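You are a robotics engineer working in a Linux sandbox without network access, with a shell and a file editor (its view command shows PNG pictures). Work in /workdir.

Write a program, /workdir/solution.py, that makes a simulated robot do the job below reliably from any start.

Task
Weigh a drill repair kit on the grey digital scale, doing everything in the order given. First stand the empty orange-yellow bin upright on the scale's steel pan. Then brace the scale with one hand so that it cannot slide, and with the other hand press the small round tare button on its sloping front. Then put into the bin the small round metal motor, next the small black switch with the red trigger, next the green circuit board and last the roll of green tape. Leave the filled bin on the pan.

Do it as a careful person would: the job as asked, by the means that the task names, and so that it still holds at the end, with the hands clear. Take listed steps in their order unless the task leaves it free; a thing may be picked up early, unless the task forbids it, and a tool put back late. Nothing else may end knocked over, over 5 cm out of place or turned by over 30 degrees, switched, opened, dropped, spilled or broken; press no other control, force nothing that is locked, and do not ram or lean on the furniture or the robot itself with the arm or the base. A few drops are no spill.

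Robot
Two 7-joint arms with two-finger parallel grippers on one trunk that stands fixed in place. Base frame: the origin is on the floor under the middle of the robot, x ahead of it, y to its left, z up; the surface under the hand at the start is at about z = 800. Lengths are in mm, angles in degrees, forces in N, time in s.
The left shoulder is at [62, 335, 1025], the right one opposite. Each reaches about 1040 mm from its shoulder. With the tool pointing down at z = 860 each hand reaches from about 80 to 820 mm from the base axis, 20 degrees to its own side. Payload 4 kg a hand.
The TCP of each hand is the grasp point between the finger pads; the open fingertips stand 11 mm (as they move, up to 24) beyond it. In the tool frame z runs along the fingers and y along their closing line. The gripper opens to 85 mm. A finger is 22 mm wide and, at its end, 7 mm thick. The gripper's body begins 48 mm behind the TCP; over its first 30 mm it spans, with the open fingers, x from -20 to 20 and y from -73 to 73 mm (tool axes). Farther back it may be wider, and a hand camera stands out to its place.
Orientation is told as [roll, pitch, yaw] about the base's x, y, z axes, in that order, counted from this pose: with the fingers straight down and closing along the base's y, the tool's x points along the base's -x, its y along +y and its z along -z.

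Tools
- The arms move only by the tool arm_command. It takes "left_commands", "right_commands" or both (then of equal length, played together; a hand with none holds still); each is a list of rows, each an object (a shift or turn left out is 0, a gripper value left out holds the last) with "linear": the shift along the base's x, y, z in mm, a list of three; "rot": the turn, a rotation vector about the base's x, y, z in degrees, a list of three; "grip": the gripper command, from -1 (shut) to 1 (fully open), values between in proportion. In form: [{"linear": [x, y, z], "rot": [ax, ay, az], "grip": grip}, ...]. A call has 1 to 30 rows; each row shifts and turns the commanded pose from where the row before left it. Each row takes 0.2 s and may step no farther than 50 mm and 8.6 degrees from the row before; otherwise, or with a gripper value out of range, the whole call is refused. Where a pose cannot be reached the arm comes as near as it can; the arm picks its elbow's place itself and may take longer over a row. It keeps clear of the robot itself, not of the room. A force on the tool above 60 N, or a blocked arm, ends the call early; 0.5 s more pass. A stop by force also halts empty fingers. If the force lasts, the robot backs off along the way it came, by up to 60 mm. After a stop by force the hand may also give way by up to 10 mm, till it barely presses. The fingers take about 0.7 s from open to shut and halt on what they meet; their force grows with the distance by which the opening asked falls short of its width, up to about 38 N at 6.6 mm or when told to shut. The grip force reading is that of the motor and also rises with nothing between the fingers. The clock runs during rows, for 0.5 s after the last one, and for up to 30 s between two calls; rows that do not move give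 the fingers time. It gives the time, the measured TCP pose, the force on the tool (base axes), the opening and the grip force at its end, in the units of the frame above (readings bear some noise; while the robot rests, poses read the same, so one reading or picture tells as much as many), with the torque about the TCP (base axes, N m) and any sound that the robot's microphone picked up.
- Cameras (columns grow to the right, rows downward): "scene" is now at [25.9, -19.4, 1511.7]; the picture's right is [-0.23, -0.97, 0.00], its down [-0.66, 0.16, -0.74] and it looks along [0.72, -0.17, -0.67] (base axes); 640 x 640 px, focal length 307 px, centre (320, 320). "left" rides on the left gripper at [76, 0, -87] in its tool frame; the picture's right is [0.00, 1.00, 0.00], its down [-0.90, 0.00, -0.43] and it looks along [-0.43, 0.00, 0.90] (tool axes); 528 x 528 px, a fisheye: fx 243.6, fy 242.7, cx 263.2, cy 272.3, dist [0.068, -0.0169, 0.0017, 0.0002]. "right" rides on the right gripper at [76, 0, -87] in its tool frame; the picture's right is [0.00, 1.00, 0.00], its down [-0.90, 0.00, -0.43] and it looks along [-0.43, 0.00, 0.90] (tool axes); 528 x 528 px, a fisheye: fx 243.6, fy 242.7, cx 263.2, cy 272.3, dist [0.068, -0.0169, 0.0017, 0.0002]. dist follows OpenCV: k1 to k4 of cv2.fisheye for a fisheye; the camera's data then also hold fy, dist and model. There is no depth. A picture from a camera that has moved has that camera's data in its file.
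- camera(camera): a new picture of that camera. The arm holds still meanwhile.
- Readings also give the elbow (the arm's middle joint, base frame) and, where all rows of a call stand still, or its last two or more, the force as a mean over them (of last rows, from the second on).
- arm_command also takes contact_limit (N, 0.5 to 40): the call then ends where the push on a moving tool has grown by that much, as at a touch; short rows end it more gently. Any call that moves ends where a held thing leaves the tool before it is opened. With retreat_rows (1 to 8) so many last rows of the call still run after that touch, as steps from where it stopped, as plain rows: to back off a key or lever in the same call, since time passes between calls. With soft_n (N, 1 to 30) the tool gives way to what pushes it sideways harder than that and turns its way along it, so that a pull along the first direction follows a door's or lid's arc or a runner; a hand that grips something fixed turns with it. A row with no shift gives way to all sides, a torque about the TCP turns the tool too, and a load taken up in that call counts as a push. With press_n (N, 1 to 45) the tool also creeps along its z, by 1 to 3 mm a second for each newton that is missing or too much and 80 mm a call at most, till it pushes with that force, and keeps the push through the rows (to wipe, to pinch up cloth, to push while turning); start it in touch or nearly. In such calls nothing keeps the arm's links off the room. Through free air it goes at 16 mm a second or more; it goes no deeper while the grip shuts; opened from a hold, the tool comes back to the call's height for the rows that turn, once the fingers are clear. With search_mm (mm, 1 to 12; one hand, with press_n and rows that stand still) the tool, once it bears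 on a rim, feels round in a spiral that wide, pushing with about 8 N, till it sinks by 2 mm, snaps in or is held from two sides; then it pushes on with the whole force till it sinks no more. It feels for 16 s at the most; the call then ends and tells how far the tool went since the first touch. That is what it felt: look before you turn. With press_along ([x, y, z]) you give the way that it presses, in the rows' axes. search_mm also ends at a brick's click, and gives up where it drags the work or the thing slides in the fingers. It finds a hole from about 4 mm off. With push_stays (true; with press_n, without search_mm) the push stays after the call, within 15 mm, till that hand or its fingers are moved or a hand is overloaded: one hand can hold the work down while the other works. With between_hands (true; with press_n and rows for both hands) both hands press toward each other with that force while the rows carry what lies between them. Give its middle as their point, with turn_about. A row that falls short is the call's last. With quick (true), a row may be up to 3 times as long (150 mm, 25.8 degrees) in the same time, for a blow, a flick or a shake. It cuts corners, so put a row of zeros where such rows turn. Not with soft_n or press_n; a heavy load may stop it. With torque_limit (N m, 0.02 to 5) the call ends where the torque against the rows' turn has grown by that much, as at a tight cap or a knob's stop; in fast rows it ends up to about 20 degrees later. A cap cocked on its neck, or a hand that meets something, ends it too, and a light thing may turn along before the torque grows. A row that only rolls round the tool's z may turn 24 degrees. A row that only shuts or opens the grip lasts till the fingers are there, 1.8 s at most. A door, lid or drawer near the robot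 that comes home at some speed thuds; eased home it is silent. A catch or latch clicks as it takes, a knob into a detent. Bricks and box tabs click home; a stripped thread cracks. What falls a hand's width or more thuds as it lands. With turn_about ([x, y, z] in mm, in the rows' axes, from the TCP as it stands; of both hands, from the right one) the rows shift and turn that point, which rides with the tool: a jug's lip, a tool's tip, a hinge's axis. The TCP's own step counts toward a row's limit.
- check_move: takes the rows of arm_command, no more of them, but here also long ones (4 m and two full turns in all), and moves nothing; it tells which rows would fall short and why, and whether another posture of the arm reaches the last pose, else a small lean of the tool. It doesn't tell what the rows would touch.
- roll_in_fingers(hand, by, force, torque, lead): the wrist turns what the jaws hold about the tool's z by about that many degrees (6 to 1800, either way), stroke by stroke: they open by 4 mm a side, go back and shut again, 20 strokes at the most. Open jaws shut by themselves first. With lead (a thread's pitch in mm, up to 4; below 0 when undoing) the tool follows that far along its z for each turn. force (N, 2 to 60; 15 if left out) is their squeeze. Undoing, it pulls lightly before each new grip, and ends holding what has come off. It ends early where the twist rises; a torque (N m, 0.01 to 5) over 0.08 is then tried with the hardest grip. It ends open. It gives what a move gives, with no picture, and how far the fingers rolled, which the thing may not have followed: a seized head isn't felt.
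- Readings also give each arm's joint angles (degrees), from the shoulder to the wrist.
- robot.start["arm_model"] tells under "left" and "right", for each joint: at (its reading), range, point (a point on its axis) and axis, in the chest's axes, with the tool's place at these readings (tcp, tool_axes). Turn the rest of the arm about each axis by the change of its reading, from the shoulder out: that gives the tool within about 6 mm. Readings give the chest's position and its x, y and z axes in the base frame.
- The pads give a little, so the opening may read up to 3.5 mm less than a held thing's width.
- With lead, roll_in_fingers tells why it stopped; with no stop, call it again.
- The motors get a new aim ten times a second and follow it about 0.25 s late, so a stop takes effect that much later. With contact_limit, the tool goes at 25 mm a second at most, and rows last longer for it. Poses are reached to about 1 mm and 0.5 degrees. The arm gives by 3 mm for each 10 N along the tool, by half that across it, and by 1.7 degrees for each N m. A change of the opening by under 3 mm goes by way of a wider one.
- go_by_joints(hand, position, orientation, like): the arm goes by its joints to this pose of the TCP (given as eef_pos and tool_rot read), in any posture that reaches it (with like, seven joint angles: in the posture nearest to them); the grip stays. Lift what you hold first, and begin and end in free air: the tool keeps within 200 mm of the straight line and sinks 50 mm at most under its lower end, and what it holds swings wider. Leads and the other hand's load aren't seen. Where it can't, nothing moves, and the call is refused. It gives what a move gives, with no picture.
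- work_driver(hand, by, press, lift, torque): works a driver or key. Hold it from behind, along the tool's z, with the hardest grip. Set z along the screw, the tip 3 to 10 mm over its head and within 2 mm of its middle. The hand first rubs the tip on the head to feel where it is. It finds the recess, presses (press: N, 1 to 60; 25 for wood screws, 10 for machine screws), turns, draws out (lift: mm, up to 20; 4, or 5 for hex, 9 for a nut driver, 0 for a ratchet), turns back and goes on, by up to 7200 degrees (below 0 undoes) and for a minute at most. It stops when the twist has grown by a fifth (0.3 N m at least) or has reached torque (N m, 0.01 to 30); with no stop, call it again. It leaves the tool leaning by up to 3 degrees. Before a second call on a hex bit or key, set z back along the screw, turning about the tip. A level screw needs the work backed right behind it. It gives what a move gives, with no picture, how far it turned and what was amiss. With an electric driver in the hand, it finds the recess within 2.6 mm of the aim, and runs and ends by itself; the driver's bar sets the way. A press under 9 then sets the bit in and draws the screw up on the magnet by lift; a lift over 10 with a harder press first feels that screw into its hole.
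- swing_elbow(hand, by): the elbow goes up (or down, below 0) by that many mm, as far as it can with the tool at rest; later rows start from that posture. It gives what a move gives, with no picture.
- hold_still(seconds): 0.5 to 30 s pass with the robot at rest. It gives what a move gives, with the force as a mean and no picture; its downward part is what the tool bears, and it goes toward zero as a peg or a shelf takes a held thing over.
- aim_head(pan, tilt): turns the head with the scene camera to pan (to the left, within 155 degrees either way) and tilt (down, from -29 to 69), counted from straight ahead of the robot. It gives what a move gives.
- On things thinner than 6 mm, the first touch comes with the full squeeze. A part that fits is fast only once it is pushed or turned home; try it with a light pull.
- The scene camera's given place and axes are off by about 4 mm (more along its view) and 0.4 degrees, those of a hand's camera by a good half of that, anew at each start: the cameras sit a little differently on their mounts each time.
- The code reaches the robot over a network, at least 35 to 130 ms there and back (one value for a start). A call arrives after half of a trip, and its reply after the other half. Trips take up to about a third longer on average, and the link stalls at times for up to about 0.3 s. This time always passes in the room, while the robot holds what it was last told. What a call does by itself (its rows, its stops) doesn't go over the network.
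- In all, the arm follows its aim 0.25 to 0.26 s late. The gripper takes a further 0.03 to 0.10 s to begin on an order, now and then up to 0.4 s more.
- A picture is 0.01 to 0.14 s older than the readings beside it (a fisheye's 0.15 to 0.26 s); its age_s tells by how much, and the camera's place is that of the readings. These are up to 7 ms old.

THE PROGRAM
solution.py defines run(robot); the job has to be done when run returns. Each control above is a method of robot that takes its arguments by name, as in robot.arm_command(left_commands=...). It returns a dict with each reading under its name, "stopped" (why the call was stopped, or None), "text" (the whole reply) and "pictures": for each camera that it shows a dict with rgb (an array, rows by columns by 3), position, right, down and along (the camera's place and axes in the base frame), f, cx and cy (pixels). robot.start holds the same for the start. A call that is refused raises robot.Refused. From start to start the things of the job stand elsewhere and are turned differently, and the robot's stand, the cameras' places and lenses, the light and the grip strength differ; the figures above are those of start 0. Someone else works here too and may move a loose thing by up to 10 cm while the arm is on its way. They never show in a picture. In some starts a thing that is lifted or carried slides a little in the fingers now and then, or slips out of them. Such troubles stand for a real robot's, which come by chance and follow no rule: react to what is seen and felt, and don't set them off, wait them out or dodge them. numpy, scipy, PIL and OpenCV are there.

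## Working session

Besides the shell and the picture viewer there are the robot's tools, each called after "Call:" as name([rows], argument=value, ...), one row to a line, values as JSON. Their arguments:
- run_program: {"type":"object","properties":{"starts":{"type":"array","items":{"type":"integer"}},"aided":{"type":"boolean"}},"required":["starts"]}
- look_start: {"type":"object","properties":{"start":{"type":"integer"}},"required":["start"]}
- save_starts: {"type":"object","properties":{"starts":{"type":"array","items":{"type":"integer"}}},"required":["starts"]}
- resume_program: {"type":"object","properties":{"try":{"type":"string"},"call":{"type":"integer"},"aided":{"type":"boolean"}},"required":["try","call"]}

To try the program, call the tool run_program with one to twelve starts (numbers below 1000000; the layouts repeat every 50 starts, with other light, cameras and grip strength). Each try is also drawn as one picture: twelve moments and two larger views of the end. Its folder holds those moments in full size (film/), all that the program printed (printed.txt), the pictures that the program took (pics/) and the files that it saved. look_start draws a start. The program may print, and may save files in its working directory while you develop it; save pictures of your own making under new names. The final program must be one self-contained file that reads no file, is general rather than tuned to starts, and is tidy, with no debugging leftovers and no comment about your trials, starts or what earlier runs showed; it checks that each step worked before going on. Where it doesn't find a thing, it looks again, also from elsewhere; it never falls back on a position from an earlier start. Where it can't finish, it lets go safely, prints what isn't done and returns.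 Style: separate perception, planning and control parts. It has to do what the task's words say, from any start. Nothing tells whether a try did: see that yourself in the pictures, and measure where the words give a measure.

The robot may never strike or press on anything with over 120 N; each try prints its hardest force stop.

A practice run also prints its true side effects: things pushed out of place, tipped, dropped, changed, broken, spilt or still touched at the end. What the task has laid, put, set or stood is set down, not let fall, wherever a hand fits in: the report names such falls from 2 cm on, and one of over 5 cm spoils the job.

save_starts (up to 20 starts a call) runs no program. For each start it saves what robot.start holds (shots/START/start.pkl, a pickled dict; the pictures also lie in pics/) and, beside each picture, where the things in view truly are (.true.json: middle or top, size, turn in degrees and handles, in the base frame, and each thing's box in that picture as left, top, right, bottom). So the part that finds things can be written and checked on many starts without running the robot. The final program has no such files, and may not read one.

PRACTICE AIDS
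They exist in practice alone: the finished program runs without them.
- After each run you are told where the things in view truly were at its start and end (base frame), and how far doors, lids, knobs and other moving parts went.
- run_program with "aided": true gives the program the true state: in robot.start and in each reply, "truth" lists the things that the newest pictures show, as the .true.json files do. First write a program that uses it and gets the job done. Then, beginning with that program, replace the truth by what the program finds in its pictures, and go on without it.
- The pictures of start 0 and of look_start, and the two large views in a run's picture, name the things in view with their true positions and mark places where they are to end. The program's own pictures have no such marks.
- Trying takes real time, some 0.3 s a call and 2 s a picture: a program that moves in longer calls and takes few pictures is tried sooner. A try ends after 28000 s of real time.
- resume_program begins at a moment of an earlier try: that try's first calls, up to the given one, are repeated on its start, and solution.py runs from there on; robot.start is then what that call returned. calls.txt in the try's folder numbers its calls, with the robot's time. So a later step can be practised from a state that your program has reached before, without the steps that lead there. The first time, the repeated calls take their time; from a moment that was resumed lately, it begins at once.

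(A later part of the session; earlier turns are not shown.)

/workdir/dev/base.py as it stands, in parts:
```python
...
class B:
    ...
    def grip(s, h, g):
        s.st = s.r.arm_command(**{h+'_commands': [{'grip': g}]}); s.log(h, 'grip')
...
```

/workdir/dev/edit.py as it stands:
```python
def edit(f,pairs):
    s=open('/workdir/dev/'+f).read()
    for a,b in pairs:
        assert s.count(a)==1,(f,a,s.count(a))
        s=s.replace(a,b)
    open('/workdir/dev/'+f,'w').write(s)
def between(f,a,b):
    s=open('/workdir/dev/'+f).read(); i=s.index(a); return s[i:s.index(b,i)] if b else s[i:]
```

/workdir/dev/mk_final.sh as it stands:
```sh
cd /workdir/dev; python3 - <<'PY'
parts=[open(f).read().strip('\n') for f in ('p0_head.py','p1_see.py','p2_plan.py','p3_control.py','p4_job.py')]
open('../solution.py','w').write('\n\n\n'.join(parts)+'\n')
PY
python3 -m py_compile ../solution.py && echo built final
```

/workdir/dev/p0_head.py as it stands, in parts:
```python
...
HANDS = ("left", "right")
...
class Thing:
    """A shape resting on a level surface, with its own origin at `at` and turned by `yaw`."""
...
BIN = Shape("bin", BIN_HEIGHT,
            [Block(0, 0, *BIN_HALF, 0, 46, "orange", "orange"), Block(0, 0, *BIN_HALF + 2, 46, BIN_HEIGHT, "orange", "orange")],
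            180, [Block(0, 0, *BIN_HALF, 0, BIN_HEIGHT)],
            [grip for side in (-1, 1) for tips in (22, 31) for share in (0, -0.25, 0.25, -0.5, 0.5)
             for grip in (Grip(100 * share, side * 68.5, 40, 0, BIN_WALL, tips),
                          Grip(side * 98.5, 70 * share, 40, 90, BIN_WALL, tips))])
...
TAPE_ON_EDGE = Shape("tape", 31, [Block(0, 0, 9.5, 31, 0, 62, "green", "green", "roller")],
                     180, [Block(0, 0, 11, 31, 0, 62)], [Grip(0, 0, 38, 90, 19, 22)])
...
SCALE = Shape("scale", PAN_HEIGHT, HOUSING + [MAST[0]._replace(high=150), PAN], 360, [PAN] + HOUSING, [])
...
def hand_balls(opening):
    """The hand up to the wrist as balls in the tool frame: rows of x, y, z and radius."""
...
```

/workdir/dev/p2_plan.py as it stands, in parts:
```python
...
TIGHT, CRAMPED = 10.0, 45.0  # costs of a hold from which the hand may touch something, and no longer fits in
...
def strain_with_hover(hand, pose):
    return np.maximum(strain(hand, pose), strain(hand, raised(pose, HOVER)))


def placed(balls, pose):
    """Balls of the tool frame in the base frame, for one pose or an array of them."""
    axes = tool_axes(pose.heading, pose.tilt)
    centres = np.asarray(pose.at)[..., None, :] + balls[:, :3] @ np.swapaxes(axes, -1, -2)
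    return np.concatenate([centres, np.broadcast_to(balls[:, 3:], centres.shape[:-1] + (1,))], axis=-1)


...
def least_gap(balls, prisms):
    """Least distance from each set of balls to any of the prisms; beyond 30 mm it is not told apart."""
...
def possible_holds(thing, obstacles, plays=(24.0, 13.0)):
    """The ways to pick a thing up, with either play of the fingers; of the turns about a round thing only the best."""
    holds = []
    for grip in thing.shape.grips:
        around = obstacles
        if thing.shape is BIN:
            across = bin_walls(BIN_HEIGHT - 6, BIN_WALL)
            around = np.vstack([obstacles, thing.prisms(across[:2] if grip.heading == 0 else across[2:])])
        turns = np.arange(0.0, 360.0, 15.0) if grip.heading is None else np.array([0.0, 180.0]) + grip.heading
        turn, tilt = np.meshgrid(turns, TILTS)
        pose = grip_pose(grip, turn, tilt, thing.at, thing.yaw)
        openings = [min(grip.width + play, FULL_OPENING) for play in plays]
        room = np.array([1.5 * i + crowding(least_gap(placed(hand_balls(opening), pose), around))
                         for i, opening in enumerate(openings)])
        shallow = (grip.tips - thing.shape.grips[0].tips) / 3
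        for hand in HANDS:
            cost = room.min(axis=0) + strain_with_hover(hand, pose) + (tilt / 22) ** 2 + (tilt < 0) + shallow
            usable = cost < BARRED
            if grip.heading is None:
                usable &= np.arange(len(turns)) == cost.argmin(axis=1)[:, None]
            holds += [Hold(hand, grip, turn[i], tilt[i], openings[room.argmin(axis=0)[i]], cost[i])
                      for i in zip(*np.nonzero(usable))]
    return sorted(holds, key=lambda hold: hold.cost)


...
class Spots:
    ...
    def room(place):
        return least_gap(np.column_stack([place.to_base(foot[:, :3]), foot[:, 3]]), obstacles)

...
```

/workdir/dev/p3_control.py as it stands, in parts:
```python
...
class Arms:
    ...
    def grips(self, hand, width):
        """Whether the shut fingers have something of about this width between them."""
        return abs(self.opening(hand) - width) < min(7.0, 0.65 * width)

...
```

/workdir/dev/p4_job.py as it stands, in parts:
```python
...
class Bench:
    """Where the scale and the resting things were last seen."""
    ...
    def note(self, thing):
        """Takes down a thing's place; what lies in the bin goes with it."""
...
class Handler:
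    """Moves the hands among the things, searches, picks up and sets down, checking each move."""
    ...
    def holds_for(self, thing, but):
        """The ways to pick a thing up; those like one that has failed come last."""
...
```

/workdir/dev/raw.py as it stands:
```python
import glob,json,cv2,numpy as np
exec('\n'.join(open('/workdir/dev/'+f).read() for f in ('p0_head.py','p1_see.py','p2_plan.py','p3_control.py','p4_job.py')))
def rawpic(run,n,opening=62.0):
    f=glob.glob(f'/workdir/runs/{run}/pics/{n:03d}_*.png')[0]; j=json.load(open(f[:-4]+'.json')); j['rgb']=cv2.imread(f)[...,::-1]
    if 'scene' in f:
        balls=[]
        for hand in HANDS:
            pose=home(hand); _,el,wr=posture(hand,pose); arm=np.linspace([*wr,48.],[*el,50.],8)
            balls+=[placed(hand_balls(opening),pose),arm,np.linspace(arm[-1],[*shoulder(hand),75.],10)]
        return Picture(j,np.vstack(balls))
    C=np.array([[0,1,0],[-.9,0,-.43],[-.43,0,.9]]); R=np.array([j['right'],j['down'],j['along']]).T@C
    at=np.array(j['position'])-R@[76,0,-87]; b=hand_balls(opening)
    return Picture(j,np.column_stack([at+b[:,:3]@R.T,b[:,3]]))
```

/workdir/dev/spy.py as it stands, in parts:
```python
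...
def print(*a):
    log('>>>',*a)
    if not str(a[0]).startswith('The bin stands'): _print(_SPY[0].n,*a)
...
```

```bash
cd /workdir/dev; export OMP_NUM_THREADS=1 OPENBLAS_NUM_THREADS=1; python3 - <<'PY'
from edit import *
edit('p2_plan.py', [("""        shallow = (grip.tips - thing.shape.grips[0].tips) / 3
        for hand in HANDS:
            cost = room.min(axis=0) + strain_with_hover(hand, pose) + (tilt / 22) ** 2 + (tilt < 0) + shallow
""", """        pinched = CRAMPED * (least_gap(placed(hand_balls(grip.width + 4), pose), around) < 0)
        shallow = (grip.tips - thing.shape.grips[0].tips) / 3
        for hand in HANDS:
            cost = room.min(axis=0) + pinched + shallow + strain_with_hover(hand, pose) + (tilt / 22) ** 2 + (tilt < 0)
""")])
PY
cat > t.py <<'EOF'
from raw import *
sc=Thing(SCALE,[908,113,800],6)
b=Bench(); b.scale=sc; b.note(Thing(BIN,[887,112,905],-85)); h=Handler(None,b); b.may_lean=lambda n:False
print([round(x.cost) for x in h.holds_for(Thing(TAPE_ON_EDGE,[862,28,908],-87),[])[:4]], [round(x.cost) for x in h.holds_for(Thing(TAPE_ON_EDGE,[872,90,908],-87),[])[:4]])
EOF
python3 t.py; (python3 tplan2.py old $(seq 0 24) > a.txt & python3 tplan2.py old $(seq 25 49) > b.txt; wait); cat a.txt b.txt | wc -l; cat a.txt b.txt | sort -n | head -3 | cut -c1-170; bash mk_final.sh
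```

```text
[64, 66, 67, 67] [3, 6, 20, 20]
50
-0.1 33 x934 [-12.  24.] |l55 p30 h4 l5 s0/0 |l48 p30 h8 l4 s2/2 |l48 p30 h2 l-0 s0/0 |l41 p24 h3 l3 s2/2
 1.4  8 x950 [-24.  12.] Rswitch |l55 p30 h6 l5 s0/0 |l41 p24 h11 l4 s2/2 |l41 p30 h2 l3 s0/0 |l41 p27 h1 l4 s0/0
 2.0  1 x911 [-24.  -0.] |l48 p30 h5 l5 s0/0 |l34 p30 h5 l4 s0/0 |l34 p30 h2 l4 s2/2 |l41 p30 h5 l5 s0/0
built final
```

```bash
cd /workdir; cp solution.py dev/final_v3.py
```

```text
(no output)
```

Call:
run_program(starts=[314,315,316,317,318,319,320,321,322,323,325,326])

```text
start 314: the program ran to its end; ended at 295 s after 127 calls; force stops 0; side effects: none; picture: runs/025_start314/film.png
truly, at the start (base frame, mm): parts bin middle [739.0, -65.0, 825.0], turned -56.0 degrees; counting scale pan top [920.0, 432.0, 905.0], turned -83.0 degrees; counting scale middle [900.0, 429.0, 1010.0], turned -83.0 degrees; counting scale tare button middle [765.0, 351.0, 864.0], slid to -0.0 (shut 0.0, open 2.0); drill motor middle [575.0, 584.0, 828.0], turned 108.0 degrees; trigger switch middle [502.0, 610.0, 809.0], turned -122.0 degrees; controller board middle [556.0, 183.0, 809.0], turned 127.0 degrees; insulating tape middle [622.0, 347.0, 809.0], turned 2.0 degrees; motor pinion middle [575.0, 584.0, 872.0], slid to 0.0 (shut 0.0, open 6.0); switch trigger middle [487.0, 580.0, 809.0], slid to -0.0 (shut 0.0, open 7.0)
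truly, at the end (base frame, mm): parts bin middle [898.0, 427.0, 930.0], turned -83.0 degrees; counting scale pan top [920.0, 432.0, 905.0], turned -83.0 degrees; counting scale middle [900.0, 429.0, 1010.0], turned -83.0 degrees; counting scale tare button middle [765.0, 351.0, 864.0], slid to -0.0 (shut 0.0, open 2.0); drill motor middle [934.0, 489.0, 936.0], turned 22.0 degrees; trigger switch middle [882.0, 376.0, 917.0], turned -174.0 degrees; controller board middle [874.0, 447.0, 917.0], turned -174.0 degrees; insulating tape middle [937.0, 383.0, 917.0], turned -90.0 degrees
truly, parts that move: counting scale tare button slides from 0 (shut) to 2 (open) mm: -0 at the start, -0 to 2 on the way, -0 at the end; motor pinion slides from 0 (shut) to 6 (open) mm: 0 at the start, 0 to 0 on the way, 0 at the end; switch trigger slides from 0 (shut) to 7 (open) mm: -0 at the start, -0 to -0 on the way, -0 at the end; crib counter first drawer slides from 0 (shut) to 320 (open) mm: 0 at the start, 0 to 0 on the way, 0 at the end; third left small parts cabinet drawer slides from 0 (shut) to 125 (open) mm: 0 at the start, 0 to 0 on the way, 0 at the end; second left small parts cabinet drawer slides from 0 (shut) to 125 (open) mm: 0 at the start, 0 to 0 on the way, 0 at the end; bottom left small parts cabinet drawer slides from 0 (shut) to 125 (open) mm: 0 at the start, 0 to 0 on the way, 0 at the end; top left small parts cabinet drawer slides from 0 (shut) to 125 (open) mm: 0 at the start, 0 to 0 on the way, 0 at the end
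Trying again because the switch is not where it was seen.
Trying again because the board has slipped out of the fingers.
The bin stands on the tared scale with the motor, the switch, the board and the tape in it.

start 315: the program ran to its end; ended at 299 s after 115 calls; force stops 0; side effects: none; picture: runs/025_start315/film.png
truly, at the start (base frame, mm): parts bin middle [532.0, -433.0, 825.0], turned 48.0 degrees; counting scale pan top [886.0, 126.0, 905.0], turned -88.0 degrees; counting scale middle [866.0, 125.0, 1010.0], turned -88.0 degrees; counting scale tare button middle [725.0, 59.0, 864.0], slid to -0.0 (shut 0.0, open 2.0); drill motor middle [611.0, 285.0, 828.0], turned 110.0 degrees; trigger switch middle [427.0, 27.0, 809.0], turned 126.0 degrees; controller board middle [624.0, -92.0, 809.0], turned -1.0 degrees; insulating tape middle [600.0, 92.0, 809.0], turned 162.0 degrees; switch trigger middle [405.0, 52.0, 809.0], slid to -0.0 (shut 0.0, open 7.0); motor pinion middle [611.0, 285.0, 872.0], slid to 0.0 (shut 0.0, open 6.0); crib counter first drawer middle [538.0, -100.0, 696.0], slid to 0.0 (shut 0.0, open 320.0)
truly, at the end (base frame, mm): parts bin middle [877.0, 136.0, 930.0], turned 87.0 degrees; counting scale pan top [886.0, 126.0, 905.0], turned -88.0 degrees; counting scale middle [866.0, 125.0, 1010.0], turned -88.0 degrees; counting scale tare button middle [725.0, 59.0, 864.0], slid to -0.0 (shut 0.0, open 2.0); drill motor middle [912.0, 62.0, 936.0], turned -33.0 degrees; trigger switch middle [895.0, 122.0, 917.0], turned 19.0 degrees; controller board middle [878.0, 188.0, 917.0], turned -3.0 degrees; insulating tape middle [850.0, 97.0, 917.0], turned -128.0 degrees
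truly, parts that move: counting scale tare button slides from 0 (shut) to 2 (open) mm: -0 at the start, -0 to 2 on the way, -0 at the end; switch trigger slides from 0 (shut) to 7 (open) mm: -0 at the start, -0 to -0 on the way, -0 at the end; motor pinion slides from 0 (shut) to 6 (open) mm: 0 at the start, 0 to 0 on the way, 0 at the end; crib counter first drawer slides from 0 (shut) to 320 (open) mm: 0 at the start, 0 to 0 on the way, 0 at the end; third left small parts cabinet drawer slides from 0 (shut) to 125 (open) mm: 0 at the start, 0 to 0 on the way, 0 at the end; second left small parts cabinet drawer slides from 0 (shut) to 125 (open) mm: 0 at the start, 0 to 0 on the way, 0 at the end; bottom left small parts cabinet drawer slides from 0 (shut) to 125 (open) mm: 0 at the start, 0 to 0 on the way, 0 at the end; top left small parts cabinet drawer slides from 0 (shut) to 125 (open) mm: 0 at the start, 0 to 0 on the way, 0 at the end
The bin stands on the tared scale with the motor, the switch, the board and the tape in it.

start 316: the program ran to its end; ended at 286 s after 115 calls; force stops 0; side effects: none; picture: runs/025_start316/film.png
truly, at the start (base frame, mm): parts bin middle [642.0, -265.0, 825.0], turned 167.0 degrees; counting scale pan top [795.0, 53.0, 905.0], turned -95.0 degrees; counting scale middle [775.0, 55.0, 1010.0], turned -95.0 degrees; drill motor middle [411.0, 209.0, 828.0], turned -47.0 degrees; trigger switch middle [535.0, 214.0, 809.0], turned 39.0 degrees; controller board middle [358.0, -267.0, 809.0], turned -49.0 degrees; insulating tape middle [520.0, 75.0, 809.0], turned -39.0 degrees; motor pinion middle [411.0, 209.0, 872.0], slid to 0.0 (shut 0.0, open 6.0); switch trigger middle [559.0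, 237.0, 809.0], slid to -0.0 (shut 0.0, open 7.0)
truly, at the end (base frame, mm): parts bin middle [776.0, 63.0, 930.0], turned -96.0 degrees; counting scale pan top [795.0, 53.0, 905.0], turned -95.0 degrees; counting scale middle [775.0, 55.0, 1010.0], turned -95.0 degrees; counting scale tare button middle [627.0, 8.0, 864.0], slid to -0.0 (shut 0.0, open 2.0); drill motor middle [808.0, 15.0, 936.0], turned -135.0 degrees; trigger switch middle [799.0, 98.0, 917.0], turned -6.0 degrees; controller board middle [748.0, 34.0, 917.0], turned 175.0 degrees; insulating tape middle [746.0, 113.0, 917.0], turned -59.0 degrees
truly, parts that move: motor pinion slides from 0 (shut) to 6 (open) mm: 0 at the start, 0 to 0 on the way, 0 at the end; switch trigger slides from 0 (shut) to 7 (open) mm: -0 at the start, -0 to -0 on the way, -0 at the end; crib counter first drawer slides from 0 (shut) to 320 (open) mm: 0 at the start, 0 to 0 on the way, 0 at the end; counting scale tare button slides from 0 (shut) to 2 (open) mm: -0 at the start, -0 to 2 on the way, -0 at the end; second left small parts cabinet drawer slides from 0 (shut) to 125 (open) mm: 0 at the start, 0 to 0 on the way, 0 at the end; third left small parts cabinet drawer slides from 0 (shut) to 125 (open) mm: 0 at the start, 0 to 0 on the way, 0 at the end; top left small parts cabinet drawer slides from 0 (shut) to 125 (open) mm: 0 at the start, 0 to 0 on the way, 0 at the end; bottom left small parts cabinet drawer slides from 0 (shut) to 125 (open) mm: 0 at the start, 0 to 0 on the way, 0 at the end
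The bin stands on the tared scale with the motor, the switch, the board and the tape in it.

start 317: the program ran to its end; ended at 262 s after 107 calls; force stops 0; side effects: none; picture: runs/025_start317/film.png
truly, at the start (base frame, mm): parts bin middle [646.0, -254.0, 825.0], turned -34.0 degrees; counting scale pan top [791.0, 155.0, 905.0], turned -97.0 degrees; counting scale middle [771.0, 158.0, 1010.0], turned -97.0 degrees; counting scale tare button middle [621.0, 116.0, 864.0], slid to -0.0 (shut 0.0, open 2.0); drill motor middle [504.0, 244.0, 828.0], turned 109.0 degrees; trigger switch middle [493.0, 28.0, 809.0], turned 160.0 degrees; controller board middle [432.0, -81.0, 809.0], turned -167.0 degrees; insulating tape middle [413.0, 287.0, 809.0], turned -1.0 degrees; motor pinion middle [504.0, 244.0, 872.0], slid to 0.0 (shut 0.0, open 6.0); switch trigger middle [461.0, 36.0, 809.0], slid to -0.0 (shut 0.0, open 7.0); clipboard middle [480.0, -687.0, 809.0], turned -10.0 degrees
truly, at the end (base frame, mm): parts bin middle [779.0, 152.0, 930.0], turned 73.0 degrees; counting scale pan top [791.0, 155.0, 905.0], turned -97.0 degrees; counting scale middle [771.0, 158.0, 1010.0], turned -97.0 degrees; counting scale tare button middle [621.0, 116.0, 864.0], slid to -0.0 (shut 0.0, open 2.0); drill motor middle [801.0, 90.0, 936.0], turned 154.0 degrees; trigger switch middle [773.0, 157.0, 917.0], turned 140.0 degrees; controller board middle [742.0, 110.0, 917.0], turned -17.0 degrees; insulating tape middle [816.0, 200.0, 917.0], turned -33.0 degrees
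truly, parts that move: counting scale tare button slides from 0 (shut) to 2 (open) mm: -0 at the start, -0 to 2 on the way, -0 at the end; motor pinion slides from 0 (shut) to 6 (open) mm: 0 at the start, 0 to 0 on the way, 0 at the end; switch trigger slides from 0 (shut) to 7 (open) mm: -0 at the start, -0 to -0 on the way, -0 at the end; third left small parts cabinet drawer slides from 0 (shut) to 125 (open) mm: 0 at the start, 0 to 0 on the way, 0 at the end; second left small parts cabinet drawer slides from 0 (shut) to 125 (open) mm: 0 at the start, 0 to 0 on the way, 0 at the end; bottom left small parts cabinet drawer slides from 0 (shut) to 125 (open) mm: 0 at the start, 0 to 0 on the way, 0 at the end; top left small parts cabinet drawer slides from 0 (shut) to 125 (open) mm: 0 at the start, 0 to 0 on the way, 0 at the end; crib counter first drawer slides from 0 (shut) to 320 (open) mm: 0 at the start, 0 to 0 on the way, 0 at the end
The bin stands on the tared scale with the motor, the switch, the board and the tape in it.

start 318: the program ran to its end; ended at 265 s after 108 calls; force stops 0; side effects: none; picture: runs/025_start318/film.png
truly, at the start (base frame, mm): parts bin middle [497.0, -344.0, 825.0], turned 5.0 degrees; counting scale pan top [824.0, 66.0, 905.0], turned -84.0 degrees; counting scale middle [804.0, 64.0, 1010.0], turned -84.0 degrees; counting scale tare button middle [667.0, -10.0, 864.0], slid to -0.0 (shut 0.0, open 2.0); drill motor middle [318.0, 192.0, 828.0], turned -179.0 degrees; trigger switch middle [291.0, 381.0, 809.0], turned -86.0 degrees; controller board middle [578.0, -169.0, 809.0], turned 94.0 degrees; insulating tape middle [477.0, 155.0, 809.0], turned -77.0 degrees; motor pinion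 middle [318.0, 192.0, 872.0], slid to 0.0 (shut 0.0, open 6.0); switch trigger middle [296.0, 348.0, 810.0], slid to -0.0 (shut 0.0, open 7.0); crib counter first drawer middle [438.0, 100.0, 696.0], slid to 0.0 (shut 0.0, open 320.0)
truly, at the end (base frame, mm): parts bin middle [801.0, 78.0, 930.0], turned 96.0 degrees; counting scale pan top [824.0, 66.0, 905.0], turned -84.0 degrees; counting scale middle [804.0, 64.0, 1010.0], turned -84.0 degrees; counting scale tare button middle [668.0, -10.0, 864.0], slid to -0.0 (shut 0.0, open 2.0); drill motor middle [760.0, 126.0, 936.0], turned -67.0 degrees; trigger switch middle [793.0, 14.0, 917.0], turned 141.0 degrees; controller board middle [819.0, 135.0, 917.0], turned -173.0 degrees; insulating tape middle [821.0, 71.0, 917.0], turned -145.0 degrees
truly, parts that move: counting scale tare button slides from 0 (shut) to 2 (open) mm: -0 at the start, -0 to 2 on the way, -0 at the end; motor pinion slides from 0 (shut) to 6 (open) mm: 0 at the start, 0 to 0 on the way, 0 at the end; switch trigger slides from 0 (shut) to 7 (open) mm: -0 at the start, -0 to -0 on the way, -0 at the end; crib counter first drawer slides from 0 (shut) to 320 (open) mm: 0 at the start, 0 to 0 on the way, 0 at the end; top left small parts cabinet drawer slides from 0 (shut) to 125 (open) mm: 0 at the start, 0 to 0 on the way, 0 at the end; second left small parts cabinet drawer slides from 0 (shut) to 125 (open) mm: 0 at the start, 0 to 0 on the way, 0 at the end; third left small parts cabinet drawer slides from 0 (shut) to 125 (open) mm: 0 at the start, 0 to 0 on the way, 0 at the end; third second small parts cabinet drawer slides from 0 (shut) to 125 (open) mm: 0 at the start, 0 to 0 on the way, 0 at the end
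The bin stands on the tared scale with the motor, the switch, the board and the tape in it.

start 319: the program ran to its end; ended at 257 s after 113 calls; force stops 0; side effects: none; picture: runs/025_start319/film.png
truly, at the start (base frame, mm): parts bin middle [410.0, -325.0, 825.0], turned -153.0 degrees; counting scale pan top [610.0, 63.0, 905.0], turned -90.0 degrees; counting scale middle [590.0, 63.0, 1010.0], turned -90.0 degrees; counting scale tare button middle [446.0, 4.0, 864.0], slid to -0.0 (shut 0.0, open 2.0); drill motor middle [509.0, 447.0, 828.0], turned 66.0 degrees; trigger switch middle [341.0, 419.0, 809.0], turned -48.0 degrees; controller board middle [358.0, 9.0, 809.0], turned 166.0 degrees; insulating tape middle [331.0, 108.0, 809.0], turned 73.0 degrees; crib counter first drawer middle [438.0, 0.0, 696.0], slid to 0.0 (shut 0.0, open 320.0); switch trigger middle [365.0, 396.0, 809.0], slid to -0.0 (shut 0.0, open 7.0); motor pinion middle [509.0, 447.0, 872.0], slid to 0.0 (shut 0.0, open 6.0)
truly, at the end (base frame, mm): parts bin middle [616.0, 59.0, 930.0], turned -86.0 degrees; counting scale pan top [610.0, 63.0, 905.0], turned -90.0 degrees; counting scale middle [590.0, 63.0, 1010.0], turned -90.0 degrees; counting scale tare button middle [446.0, 3.0, 864.0], slid to -0.0 (shut 0.0, open 2.0); drill motor middle [657.0, 54.0, 936.0], turned 27.0 degrees; trigger switch middle [635.0, 127.0, 917.0], turned -64.0 degrees; controller board middle [606.0, 1.0, 917.0], turned -154.0 degrees; insulating tape middle [587.0, 82.0, 917.0], turned 78.0 degrees
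truly, parts that move: counting scale tare button slides from 0 (shut) to 2 (open) mm: -0 at the start, -0 to 2 on the way, -0 at the end; crib counter first drawer slides from 0 (shut) to 320 (open) mm: 0 at the start, 0 to 0 on the way, 0 at the end; switch trigger slides from 0 (shut) to 7 (open) mm: -0 at the start, -0 to -0 on the way, -0 at the end; motor pinion slides from 0 (shut) to 6 (open) mm: 0 at the start, 0 to 0 on the way, 0 at the end; top left small parts cabinet drawer slides from 0 (shut) to 125 (open) mm: 0 at the start, 0 to 0 on the way, 0 at the end; third left small parts cabinet drawer slides from 0 (shut) to 125 (open) mm: 0 at the start, 0 to 0 on the way, 0 at the end; second left small parts cabinet drawer slides from 0 (shut) to 125 (open) mm: 0 at the start, 0 to 0 on the way, 0 at the end
Trying again because the motor is not where it was seen.
The bin stands on the tared scale with the motor, the switch, the board and the tape in it.

start 320: the program ran to its end; ended at 249 s after 107 calls; force stops 0; side effects: none; picture: runs/025_start320/film.png
truly, at the start (base frame, mm): parts bin middle [347.0, -268.0, 825.0], turned -57.0 degrees; counting scale pan top [647.0, 264.0, 905.0], turned -86.0 degrees; counting scale middle [627.0, 263.0, 1010.0], turned -86.0 degrees; counting scale tare button middle [489.0, 192.0, 864.0], slid to -0.0 (shut 0.0, open 2.0); drill motor middle [276.0, 342.0, 828.0], turned -20.0 degrees; trigger switch middle [365.0, 2.0, 809.0], turned -144.0 degrees; controller board middle [275.0, -26.0, 809.0], turned 45.0 degrees; insulating tape middle [516.0, -53.0, 809.0], turned 133.0 degrees; switch trigger middle [340.0, -20.0, 809.0], slid to -0.0 (shut 0.0, open 7.0);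 motor pinion middle [276.0, 342.0, 872.0], slid to 0.0 (shut 0.0, open 6.0); crib counter first drawer middle [388.0, -50.0, 696.0], slid to 0.0 (shut 0.0, open 320.0)
truly, at the end (base frame, mm): parts bin middle [648.0, 264.0, 930.0], turned 79.0 degrees; counting scale pan top [647.0, 264.0, 905.0], turned -86.0 degrees; counting scale middle [627.0, 263.0, 1010.0], turned -86.0 degrees; counting scale tare button middle [489.0, 192.0, 864.0], slid to -0.0 (shut 0.0, open 2.0); drill motor middle [687.0, 263.0, 936.0], turned -142.0 degrees; trigger switch middle [631.0, 258.0, 917.0], turned 169.0 degrees; controller board middle [650.0, 204.0, 917.0], turned -169.0 degrees; insulating tape middle [655.0, 317.0, 917.0], turned 56.0 degrees; switch trigger middle [598.0, 262.0, 917.0], slid to -0.0 (shut 0.0, open 7.0); motor pinion middle [687.0, 263.0, 980.0], slid to 0.0 (shut 0.0, open 6.0)
truly, parts that move: counting scale tare button slides from 0 (shut) to 2 (open) mm: -0 at the start, -0 to 2 on the way, -0 at the end; switch trigger slides from 0 (shut) to 7 (open) mm: -0 at the start, -0 to -0 on the way, -0 at the end; motor pinion slides from 0 (shut) to 6 (open) mm: 0 at the start, 0 to 0 on the way, 0 at the end; crib counter first drawer slides from 0 (shut) to 320 (open) mm: 0 at the start, 0 to 0 on the way, 0 at the end
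The bin stands on the tared scale with the motor, the switch, the board and the tape in it.

start 321: the program ran to its end; ended at 283 s after 119 calls; force stops 0; side effects: none; picture: runs/025_start321/film.png
truly, at the start (base frame, mm): parts bin middle [652.0, -304.0, 825.0], turned 174.0 degrees; counting scale pan top [866.0, 252.0, 905.0], turned -104.0 degrees; counting scale middle [847.0, 256.0, 1010.0], turned -104.0 degrees; counting scale tare button middle [693.0, 232.0, 864.0], slid to -0.0 (shut 0.0, open 2.0); drill motor middle [530.0, 326.0, 828.0], turned 119.0 degrees; trigger switch middle [383.0, 221.0, 809.0], turned 173.0 degrees; controller board middle [536.0, 87.0, 809.0], turned 46.0 degrees; insulating tape middle [361.0, 91.0, 810.0], turned 116.0 degrees; motor pinion middle [530.0, 326.0, 872.0], slid to 0.0 (shut 0.0, open 6.0); switch trigger middle [350.0, 222.0, 809.0], slid to -0.0 (shut 0.0, open 7.0); crib counter first drawer middle [488.0, -50.0, 696.0], slid to 0.0 (shut 0.0, open 320.0)
truly, at the end (base frame, mm): parts bin middle [849.0, 258.0, 930.0], turned -104.0 degrees; counting scale pan top [866.0, 252.0, 905.0], turned -104.0 degrees; counting scale middle [847.0, 256.0, 1010.0], turned -104.0 degrees; counting scale tare button middle [693.0, 232.0, 864.0], slid to -0.0 (shut 0.0, open 2.0); drill motor middle [874.0, 193.0, 936.0], turned 43.0 degrees; trigger switch middle [865.0, 249.0, 917.0], turned -15.0 degrees; controller board middle [846.0, 313.0, 917.0], turned -14.0 degrees; insulating tape middle [807.0, 223.0, 917.0], turned -152.0 degrees
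truly, parts that move: counting scale tare button slides from 0 (shut) to 2 (open) mm: -0 at the start, -0 to 2 on the way, -0 at the end; motor pinion slides from 0 (shut) to 6 (open) mm: 0 at the start, 0 to 0 on the way, 0 at the end; switch trigger slides from 0 (shut) to 7 (open) mm: -0 at the start, -0 to -0 on the way, -0 at the end; crib counter first drawer slides from 0 (shut) to 320 (open) mm: 0 at the start, 0 to 0 on the way, 0 at the end; second left small parts cabinet drawer slides from 0 (shut) to 125 (open) mm: 0 at the start, 0 to 0 on the way, 0 at the end; third left small parts cabinet drawer slides from 0 (shut) to 125 (open) mm: 0 at the start, 0 to 0 on the way, 0 at the end; top left small parts cabinet drawer slides from 0 (shut) to 125 (open) mm: 0 at the start, 0 to 0 on the way, 0 at the end; bottom left small parts cabinet drawer slides from 0 (shut) to 125 (open) mm: 0 at the start, 0 to 0 on the way, 0 at the end
The bin stands on the tared scale with the motor, the switch, the board and the tape in it.

start 322: the program ran to its end; ended at 263 s after 108 calls; force stops 0; side effects: none; picture: runs/025_start322/film.png
truly, at the start (base frame, mm): parts bin middle [695.0, -345.0, 825.0], turned -5.0 degrees; counting scale pan top [832.0, 206.0, 905.0], turned -104.0 degrees; counting scale middle [813.0, 211.0, 1010.0], turned -104.0 degrees; counting scale tare button middle [659.0, 187.0, 864.0], slid to -0.0 (shut 0.0, open 2.0); drill motor middle [482.0, 448.0, 828.0], turned 22.0 degrees; trigger switch middle [465.0, 56.0, 809.0], turned -171.0 degrees; controller board middle [586.0, -176.0, 809.0], turned -160.0 degrees; insulating tape middle [544.0, 170.0, 809.0], turned -178.0 degrees; motor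 pinion middle [482.0, 448.0, 872.0], slid to 0.0 (shut 0.0, open 6.0); switch trigger middle [433.0, 48.0, 809.0], slid to -0.0 (shut 0.0, open 7.0); clipboard middle [530.0, -713.0, 809.0], turned -10.0 degrees
truly, at the end (base frame, mm): parts bin middle [833.0, 198.0, 930.0], turned 91.0 degrees; counting scale pan top [832.0, 206.0, 905.0], turned -104.0 degrees; counting scale middle [813.0, 211.0, 1010.0], turned -104.0 degrees; counting scale tare button middle [659.0, 187.0, 864.0], slid to -0.0 (shut 0.0, open 2.0); drill motor middle [799.0, 245.0, 936.0], turned -36.0 degrees; trigger switch middle [858.0, 143.0, 917.0], turned 1.0 degrees; controller board middle [860.0, 245.0, 917.0], turned -180.0 degrees; insulating tape middle [805.0, 152.0, 917.0], turned 154.0 degrees
truly, parts that move: counting scale tare button slides from 0 (shut) to 2 (open) mm: -0 at the start, -0 to 2 on the way, -0 at the end; motor pinion slides from 0 (shut) to 6 (open) mm: 0 at the start, 0 to 0 on the way, 0 at the end; switch trigger slides from 0 (shut) to 7 (open) mm: -0 at the start, -0 to -0 on the way, -0 at the end; crib counter first drawer slides from 0 (shut) to 320 (open) mm: 0 at the start, 0 to 0 on the way, 0 at the end; third left small parts cabinet drawer slides from 0 (shut) to 125 (open) mm: 0 at the start, 0 to 0 on the way, 0 at the end; second left small parts cabinet drawer slides from 0 (shut) to 125 (open) mm: 0 at the start, 0 to 0 on the way, 0 at the end; third second small parts cabinet drawer slides from 0 (shut) to 125 (open) mm: 0 at the start, 0 to 0 on the way, 0 at the end; second second small parts cabinet drawer slides from 0 (shut) to 125 (open) mm: 0 at the start, 0 to 0 on the way, 0 at the end
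The bin stands on the tared scale with the motor, the switch, the board and the tape in it.

start 323: the program ran to its end; ended at 247 s after 105 calls; force stops 0; side effects: none; picture: runs/025_start323/film.png
truly, at the start (base frame, mm): parts bin middle [472.0, -466.0, 825.0], turned 153.0 degrees; counting scale pan top [700.0, -49.0, 905.0], turned -90.0 degrees; counting scale middle [680.0, -49.0, 1010.0], turned -90.0 degrees; counting scale tare button middle [536.0, -109.0, 864.0], slid to -0.0 (shut 0.0, open 2.0); drill motor middle [385.0, 83.0, 828.0], turned -35.0 degrees; trigger switch middle [442.0, -108.0, 809.0], turned 40.0 degrees; controller board middle [256.0, -392.0, 809.0], turned -158.0 degrees; insulating tape middle [461.0, -280.0, 809.0], turned 80.0 degrees; motor pinion middle [385.0, 83.0, 872.0], slid to 0.0 (shut 0.0, open 6.0); switch trigger middle [465.0, -84.0, 809.0], slid to -0.0 (shut 0.0, open 7.0); top left small parts cabinet drawer middle [835.0, -455.0, 1048.0], slid to 0.0 (shut 0.0, open 125.0); top second small parts cabinet drawer middle [835.0, -552.0, 1048.0], slid to 0.0 (shut 0.0, open 125.0); second left small parts cabinet drawer middle [835.0, -455.0, 975.0], slid to 0.0 (shut 0.0, open 125.0); second second small parts cabinet drawer middle [835.0, -552.0, 975.0], slid to 0.0 (shut 0.0, open 125.0); third left small parts cabinet drawer middle [835.0, -455.0, 902.0], slid to 0.0 (shut 0.0, open 125.0); top third small parts cabinet drawer middle [835.0, -649.0, 1048.0], slid to 0.0 (shut 0.0, open 125.0)
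truly, at the end (base frame, mm): parts bin middle [690.0, -60.0, 930.0], turned -86.0 degrees; counting scale pan top [700.0, -49.0, 905.0], turned -90.0 degrees; counting scale middle [680.0, -49.0, 1010.0], turned -90.0 degrees; counting scale tare button middle [536.0, -109.0, 864.0], slid to -0.0 (shut 0.0, open 2.0); drill motor middle [654.0, -53.0, 936.0], turned -160.0 degrees; trigger switch middle [717.0, -89.0, 917.0], turned 4.0 degrees; controller board middle [671.0, -116.0, 917.0], turned 94.0 degrees; insulating tape middle [707.0, -7.0, 917.0], turned 176.0 degrees
truly, parts that move: counting scale tare button slides from 0 (shut) to 2 (open) mm: -0 at the start, -0 to 2 on the way, -0 at the end; motor pinion slides from 0 (shut) to 6 (open) mm: 0 at the start, 0 to 0 on the way, 0 at the end; switch trigger slides from 0 (shut) to 7 (open) mm: -0 at the start, -0 to -0 on the way, -0 at the end; top left small parts cabinet drawer slides from 0 (shut) to 125 (open) mm: 0 at the start, 0 to 0 on the way, 0 at the end; top second small parts cabinet drawer slides from 0 (shut) to 125 (open) mm: 0 at the start, 0 to 0 on the way, 0 at the end; second left small parts cabinet drawer slides from 0 (shut) to 125 (open) mm: 0 at the start, 0 to 0 on the way, 0 at the end; second second small parts cabinet drawer slides from 0 (shut) to 125 (open) mm: 0 at the start, 0 to 0 on the way, 0 at the end; third left small parts cabinet drawer slides from 0 (shut) to 125 (open) mm: 0 at the start, 0 to 0 on the way, 0 at the end
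The bin stands on the tared scale with the motor, the switch, the board and the tape in it.

start 325: the program ran to its end; ended at 267 s after 110 calls; force stops 0; side effects: none; picture: runs/025_start325/film.png
truly, at the start (base frame, mm): parts bin middle [588.0, -530.0, 825.0], turned -70.0 degrees; counting scale pan top [644.0, 63.0, 905.0], turned -98.0 degrees; counting scale middle [624.0, 66.0, 1010.0], turned -98.0 degrees; counting scale tare button middle [474.0, 26.0, 864.0], slid to -0.0 (shut 0.0, open 2.0); drill motor middle [262.0, 186.0, 828.0], turned 60.0 degrees; trigger switch middle [411.0, -176.0, 809.0], turned 80.0 degrees; controller board middle [263.0, -438.0, 809.0], turned -84.0 degrees; insulating tape middle [533.0, -173.0, 809.0], turned 37.0 degrees; motor pinion middle [262.0, 186.0, 872.0], slid to 0.0 (shut 0.0, open 6.0); switch trigger middle [414.0, -143.0, 809.0], slid to -0.0 (shut 0.0, open 7.0); top left small parts cabinet drawer middle [835.0, -405.0, 1048.0], slid to 0.0 (shut 0.0, open 125.0); top second small parts cabinet drawer middle [835.0, -502.0, 1048.0], slid to 0.0 (shut 0.0, open 125.0); second left small parts cabinet drawer middle [835.0, -405.0, 975.0], slid to 0.0 (shut 0.0, open 125.0); second second small parts cabinet drawer middle [835.0, -502.0, 975.0], slid to 0.0 (shut 0.0, open 125.0); top third small parts cabinet drawer middle [835.0, -599.0, 1048.0], slid to 0.0 (shut 0.0, open 125.0)
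truly, at the end (base frame, mm): parts bin middle [644.0, 65.0, 930.0], turned -112.0 degrees; counting scale pan top [644.0, 63.0, 905.0], turned -98.0 degrees; counting scale middle [624.0, 66.0, 1010.0], turned -98.0 degrees; counting scale tare button middle [474.0, 26.0, 864.0], slid to -0.0 (shut 0.0, open 2.0); drill motor middle [605.0, 62.0, 936.0], turned 45.0 degrees; trigger switch middle [683.0, 58.0, 917.0], turned 158.0 degrees; controller board middle [635.0, 115.0, 917.0], turned -135.0 degrees; insulating tape middle [632.0, 11.0, 917.0], turned 29.0 degrees
truly, parts that move: counting scale tare button slides from 0 (shut) to 2 (open) mm: -0 at the start, -0 to 2 on the way, -0 at the end; motor pinion slides from 0 (shut) to 6 (open) mm: 0 at the start, 0 to 0 on the way, 0 at the end; switch trigger slides from 0 (shut) to 7 (open) mm: -0 at the start, -0 to -0 on the way, -0 at the end; top left small parts cabinet drawer slides from 0 (shut) to 125 (open) mm: 0 at the start, 0 to 0 on the way, 0 at the end; top second small parts cabinet drawer slides from 0 (shut) to 125 (open) mm: 0 at the start, 0 to 0 on the way, 0 at the end; second left small parts cabinet drawer slides from 0 (shut) to 125 (open) mm: 0 at the start, 0 to 0 on the way, 0 at the end; second second small parts cabinet drawer slides from 0 (shut) to 125 (open) mm: 0 at the start, 0 to 0 on the way, 0 at the end; top third small parts cabinet drawer slides from 0 (shut) to 125 (open) mm: 0 at the start, 0 to 0 on the way, 0 at the end
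The bin stands on the tared scale with the motor, the switch, the board and the tape in it.

start 326: the program ran to its end; ended at 259 s after 112 calls; force stops 0; side effects: none; picture: runs/025_start326/film.png
truly, at the start (base frame, mm): parts bin middle [506.0, -288.0, 825.0], turned 118.0 degrees; counting scale pan top [674.0, 206.0, 905.0], turned -105.0 degrees; counting scale middle [655.0, 211.0, 1010.0], turned -105.0 degrees; counting scale tare button middle [501.0, 190.0, 864.0], slid to -0.0 (shut 0.0, open 2.0); drill motor middle [307.0, 250.0, 828.0], turned -112.0 degrees; trigger switch middle [388.0, 167.0, 809.0], turned -173.0 degrees; controller board middle [401.0, -90.0, 809.0], turned 78.0 degrees; insulating tape middle [260.0, 119.0, 810.0], turned -165.0 degrees; motor pinion middle [307.0, 250.0, 872.0], slid to 0.0 (shut 0.0, open 6.0); switch trigger middle [356.0, 160.0, 809.0], slid to -0.0 (shut 0.0, open 7.0)
truly, at the end (base frame, mm): parts bin middle [676.0, 202.0, 930.0], turned -119.0 degrees; counting scale pan top [674.0, 206.0, 905.0], turned -105.0 degrees; counting scale middle [655.0, 211.0, 1010.0], turned -105.0 degrees; counting scale tare button middle [501.0, 190.0, 864.0], slid to -0.0 (shut 0.0, open 2.0); drill motor middle [681.0, 133.0, 936.0], turned 139.0 degrees; trigger switch middle [692.0, 200.0, 917.0], turned -51.0 degrees; controller board middle [676.0, 253.0, 917.0], turned -142.0 degrees; insulating tape middle [631.0, 176.0, 917.0], turned -177.0 degrees
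truly, parts that move: counting scale tare button slides from 0 (shut) to 2 (open) mm: -0 at the start, -0 to 2 on the way, -0 at the end; motor pinion slides from 0 (shut) to 6 (open) mm: 0 at the start, 0 to 0 on the way, 0 at the end; switch trigger slides from 0 (shut) to 7 (open) mm: -0 at the start, -0 to -0 on the way, -0 at the end; second left small parts cabinet drawer slides from 0 (shut) to 125 (open) mm: 0 at the start, 0 to 0 on the way, 0 at the end; third left small parts cabinet drawer slides from 0 (shut) to 125 (open) mm: 0 at the start, 0 to 0 on the way, 0 at the end; crib counter first drawer slides from 0 (shut) to 320 (open) mm: 0 at the start, 0 to 0 on the way, 0 at the end; top left small parts cabinet drawer slides from 0 (shut) to 125 (open) mm: 0 at the start, 0 to 0 on the way, 0 at the end; bottom left small parts cabinet drawer slides from 0 (shut) to 125 (open) mm: 0 at the start, 0 to 0 on the way, 0 at the end
Trying again because the tape is not where it was seen.
The bin stands on the tared scale with the motor, the switch, the board and the tape in it.
```

```bash
cd /workdir; cmp solution.py dev/final_v3.py && echo same; wc -l solution.py; ls; ls runs | tail -15
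```

```text
same
1717 solution.py
__pycache__
dev
pics
runs
shots
solution.py
start0
024_start19
024_start27
024_start36
025_start314
025_start315
025_start316
025_start317
025_start318
025_start319
025_start320
025_start321
025_start322
025_start323
025_start325
025_start326
```

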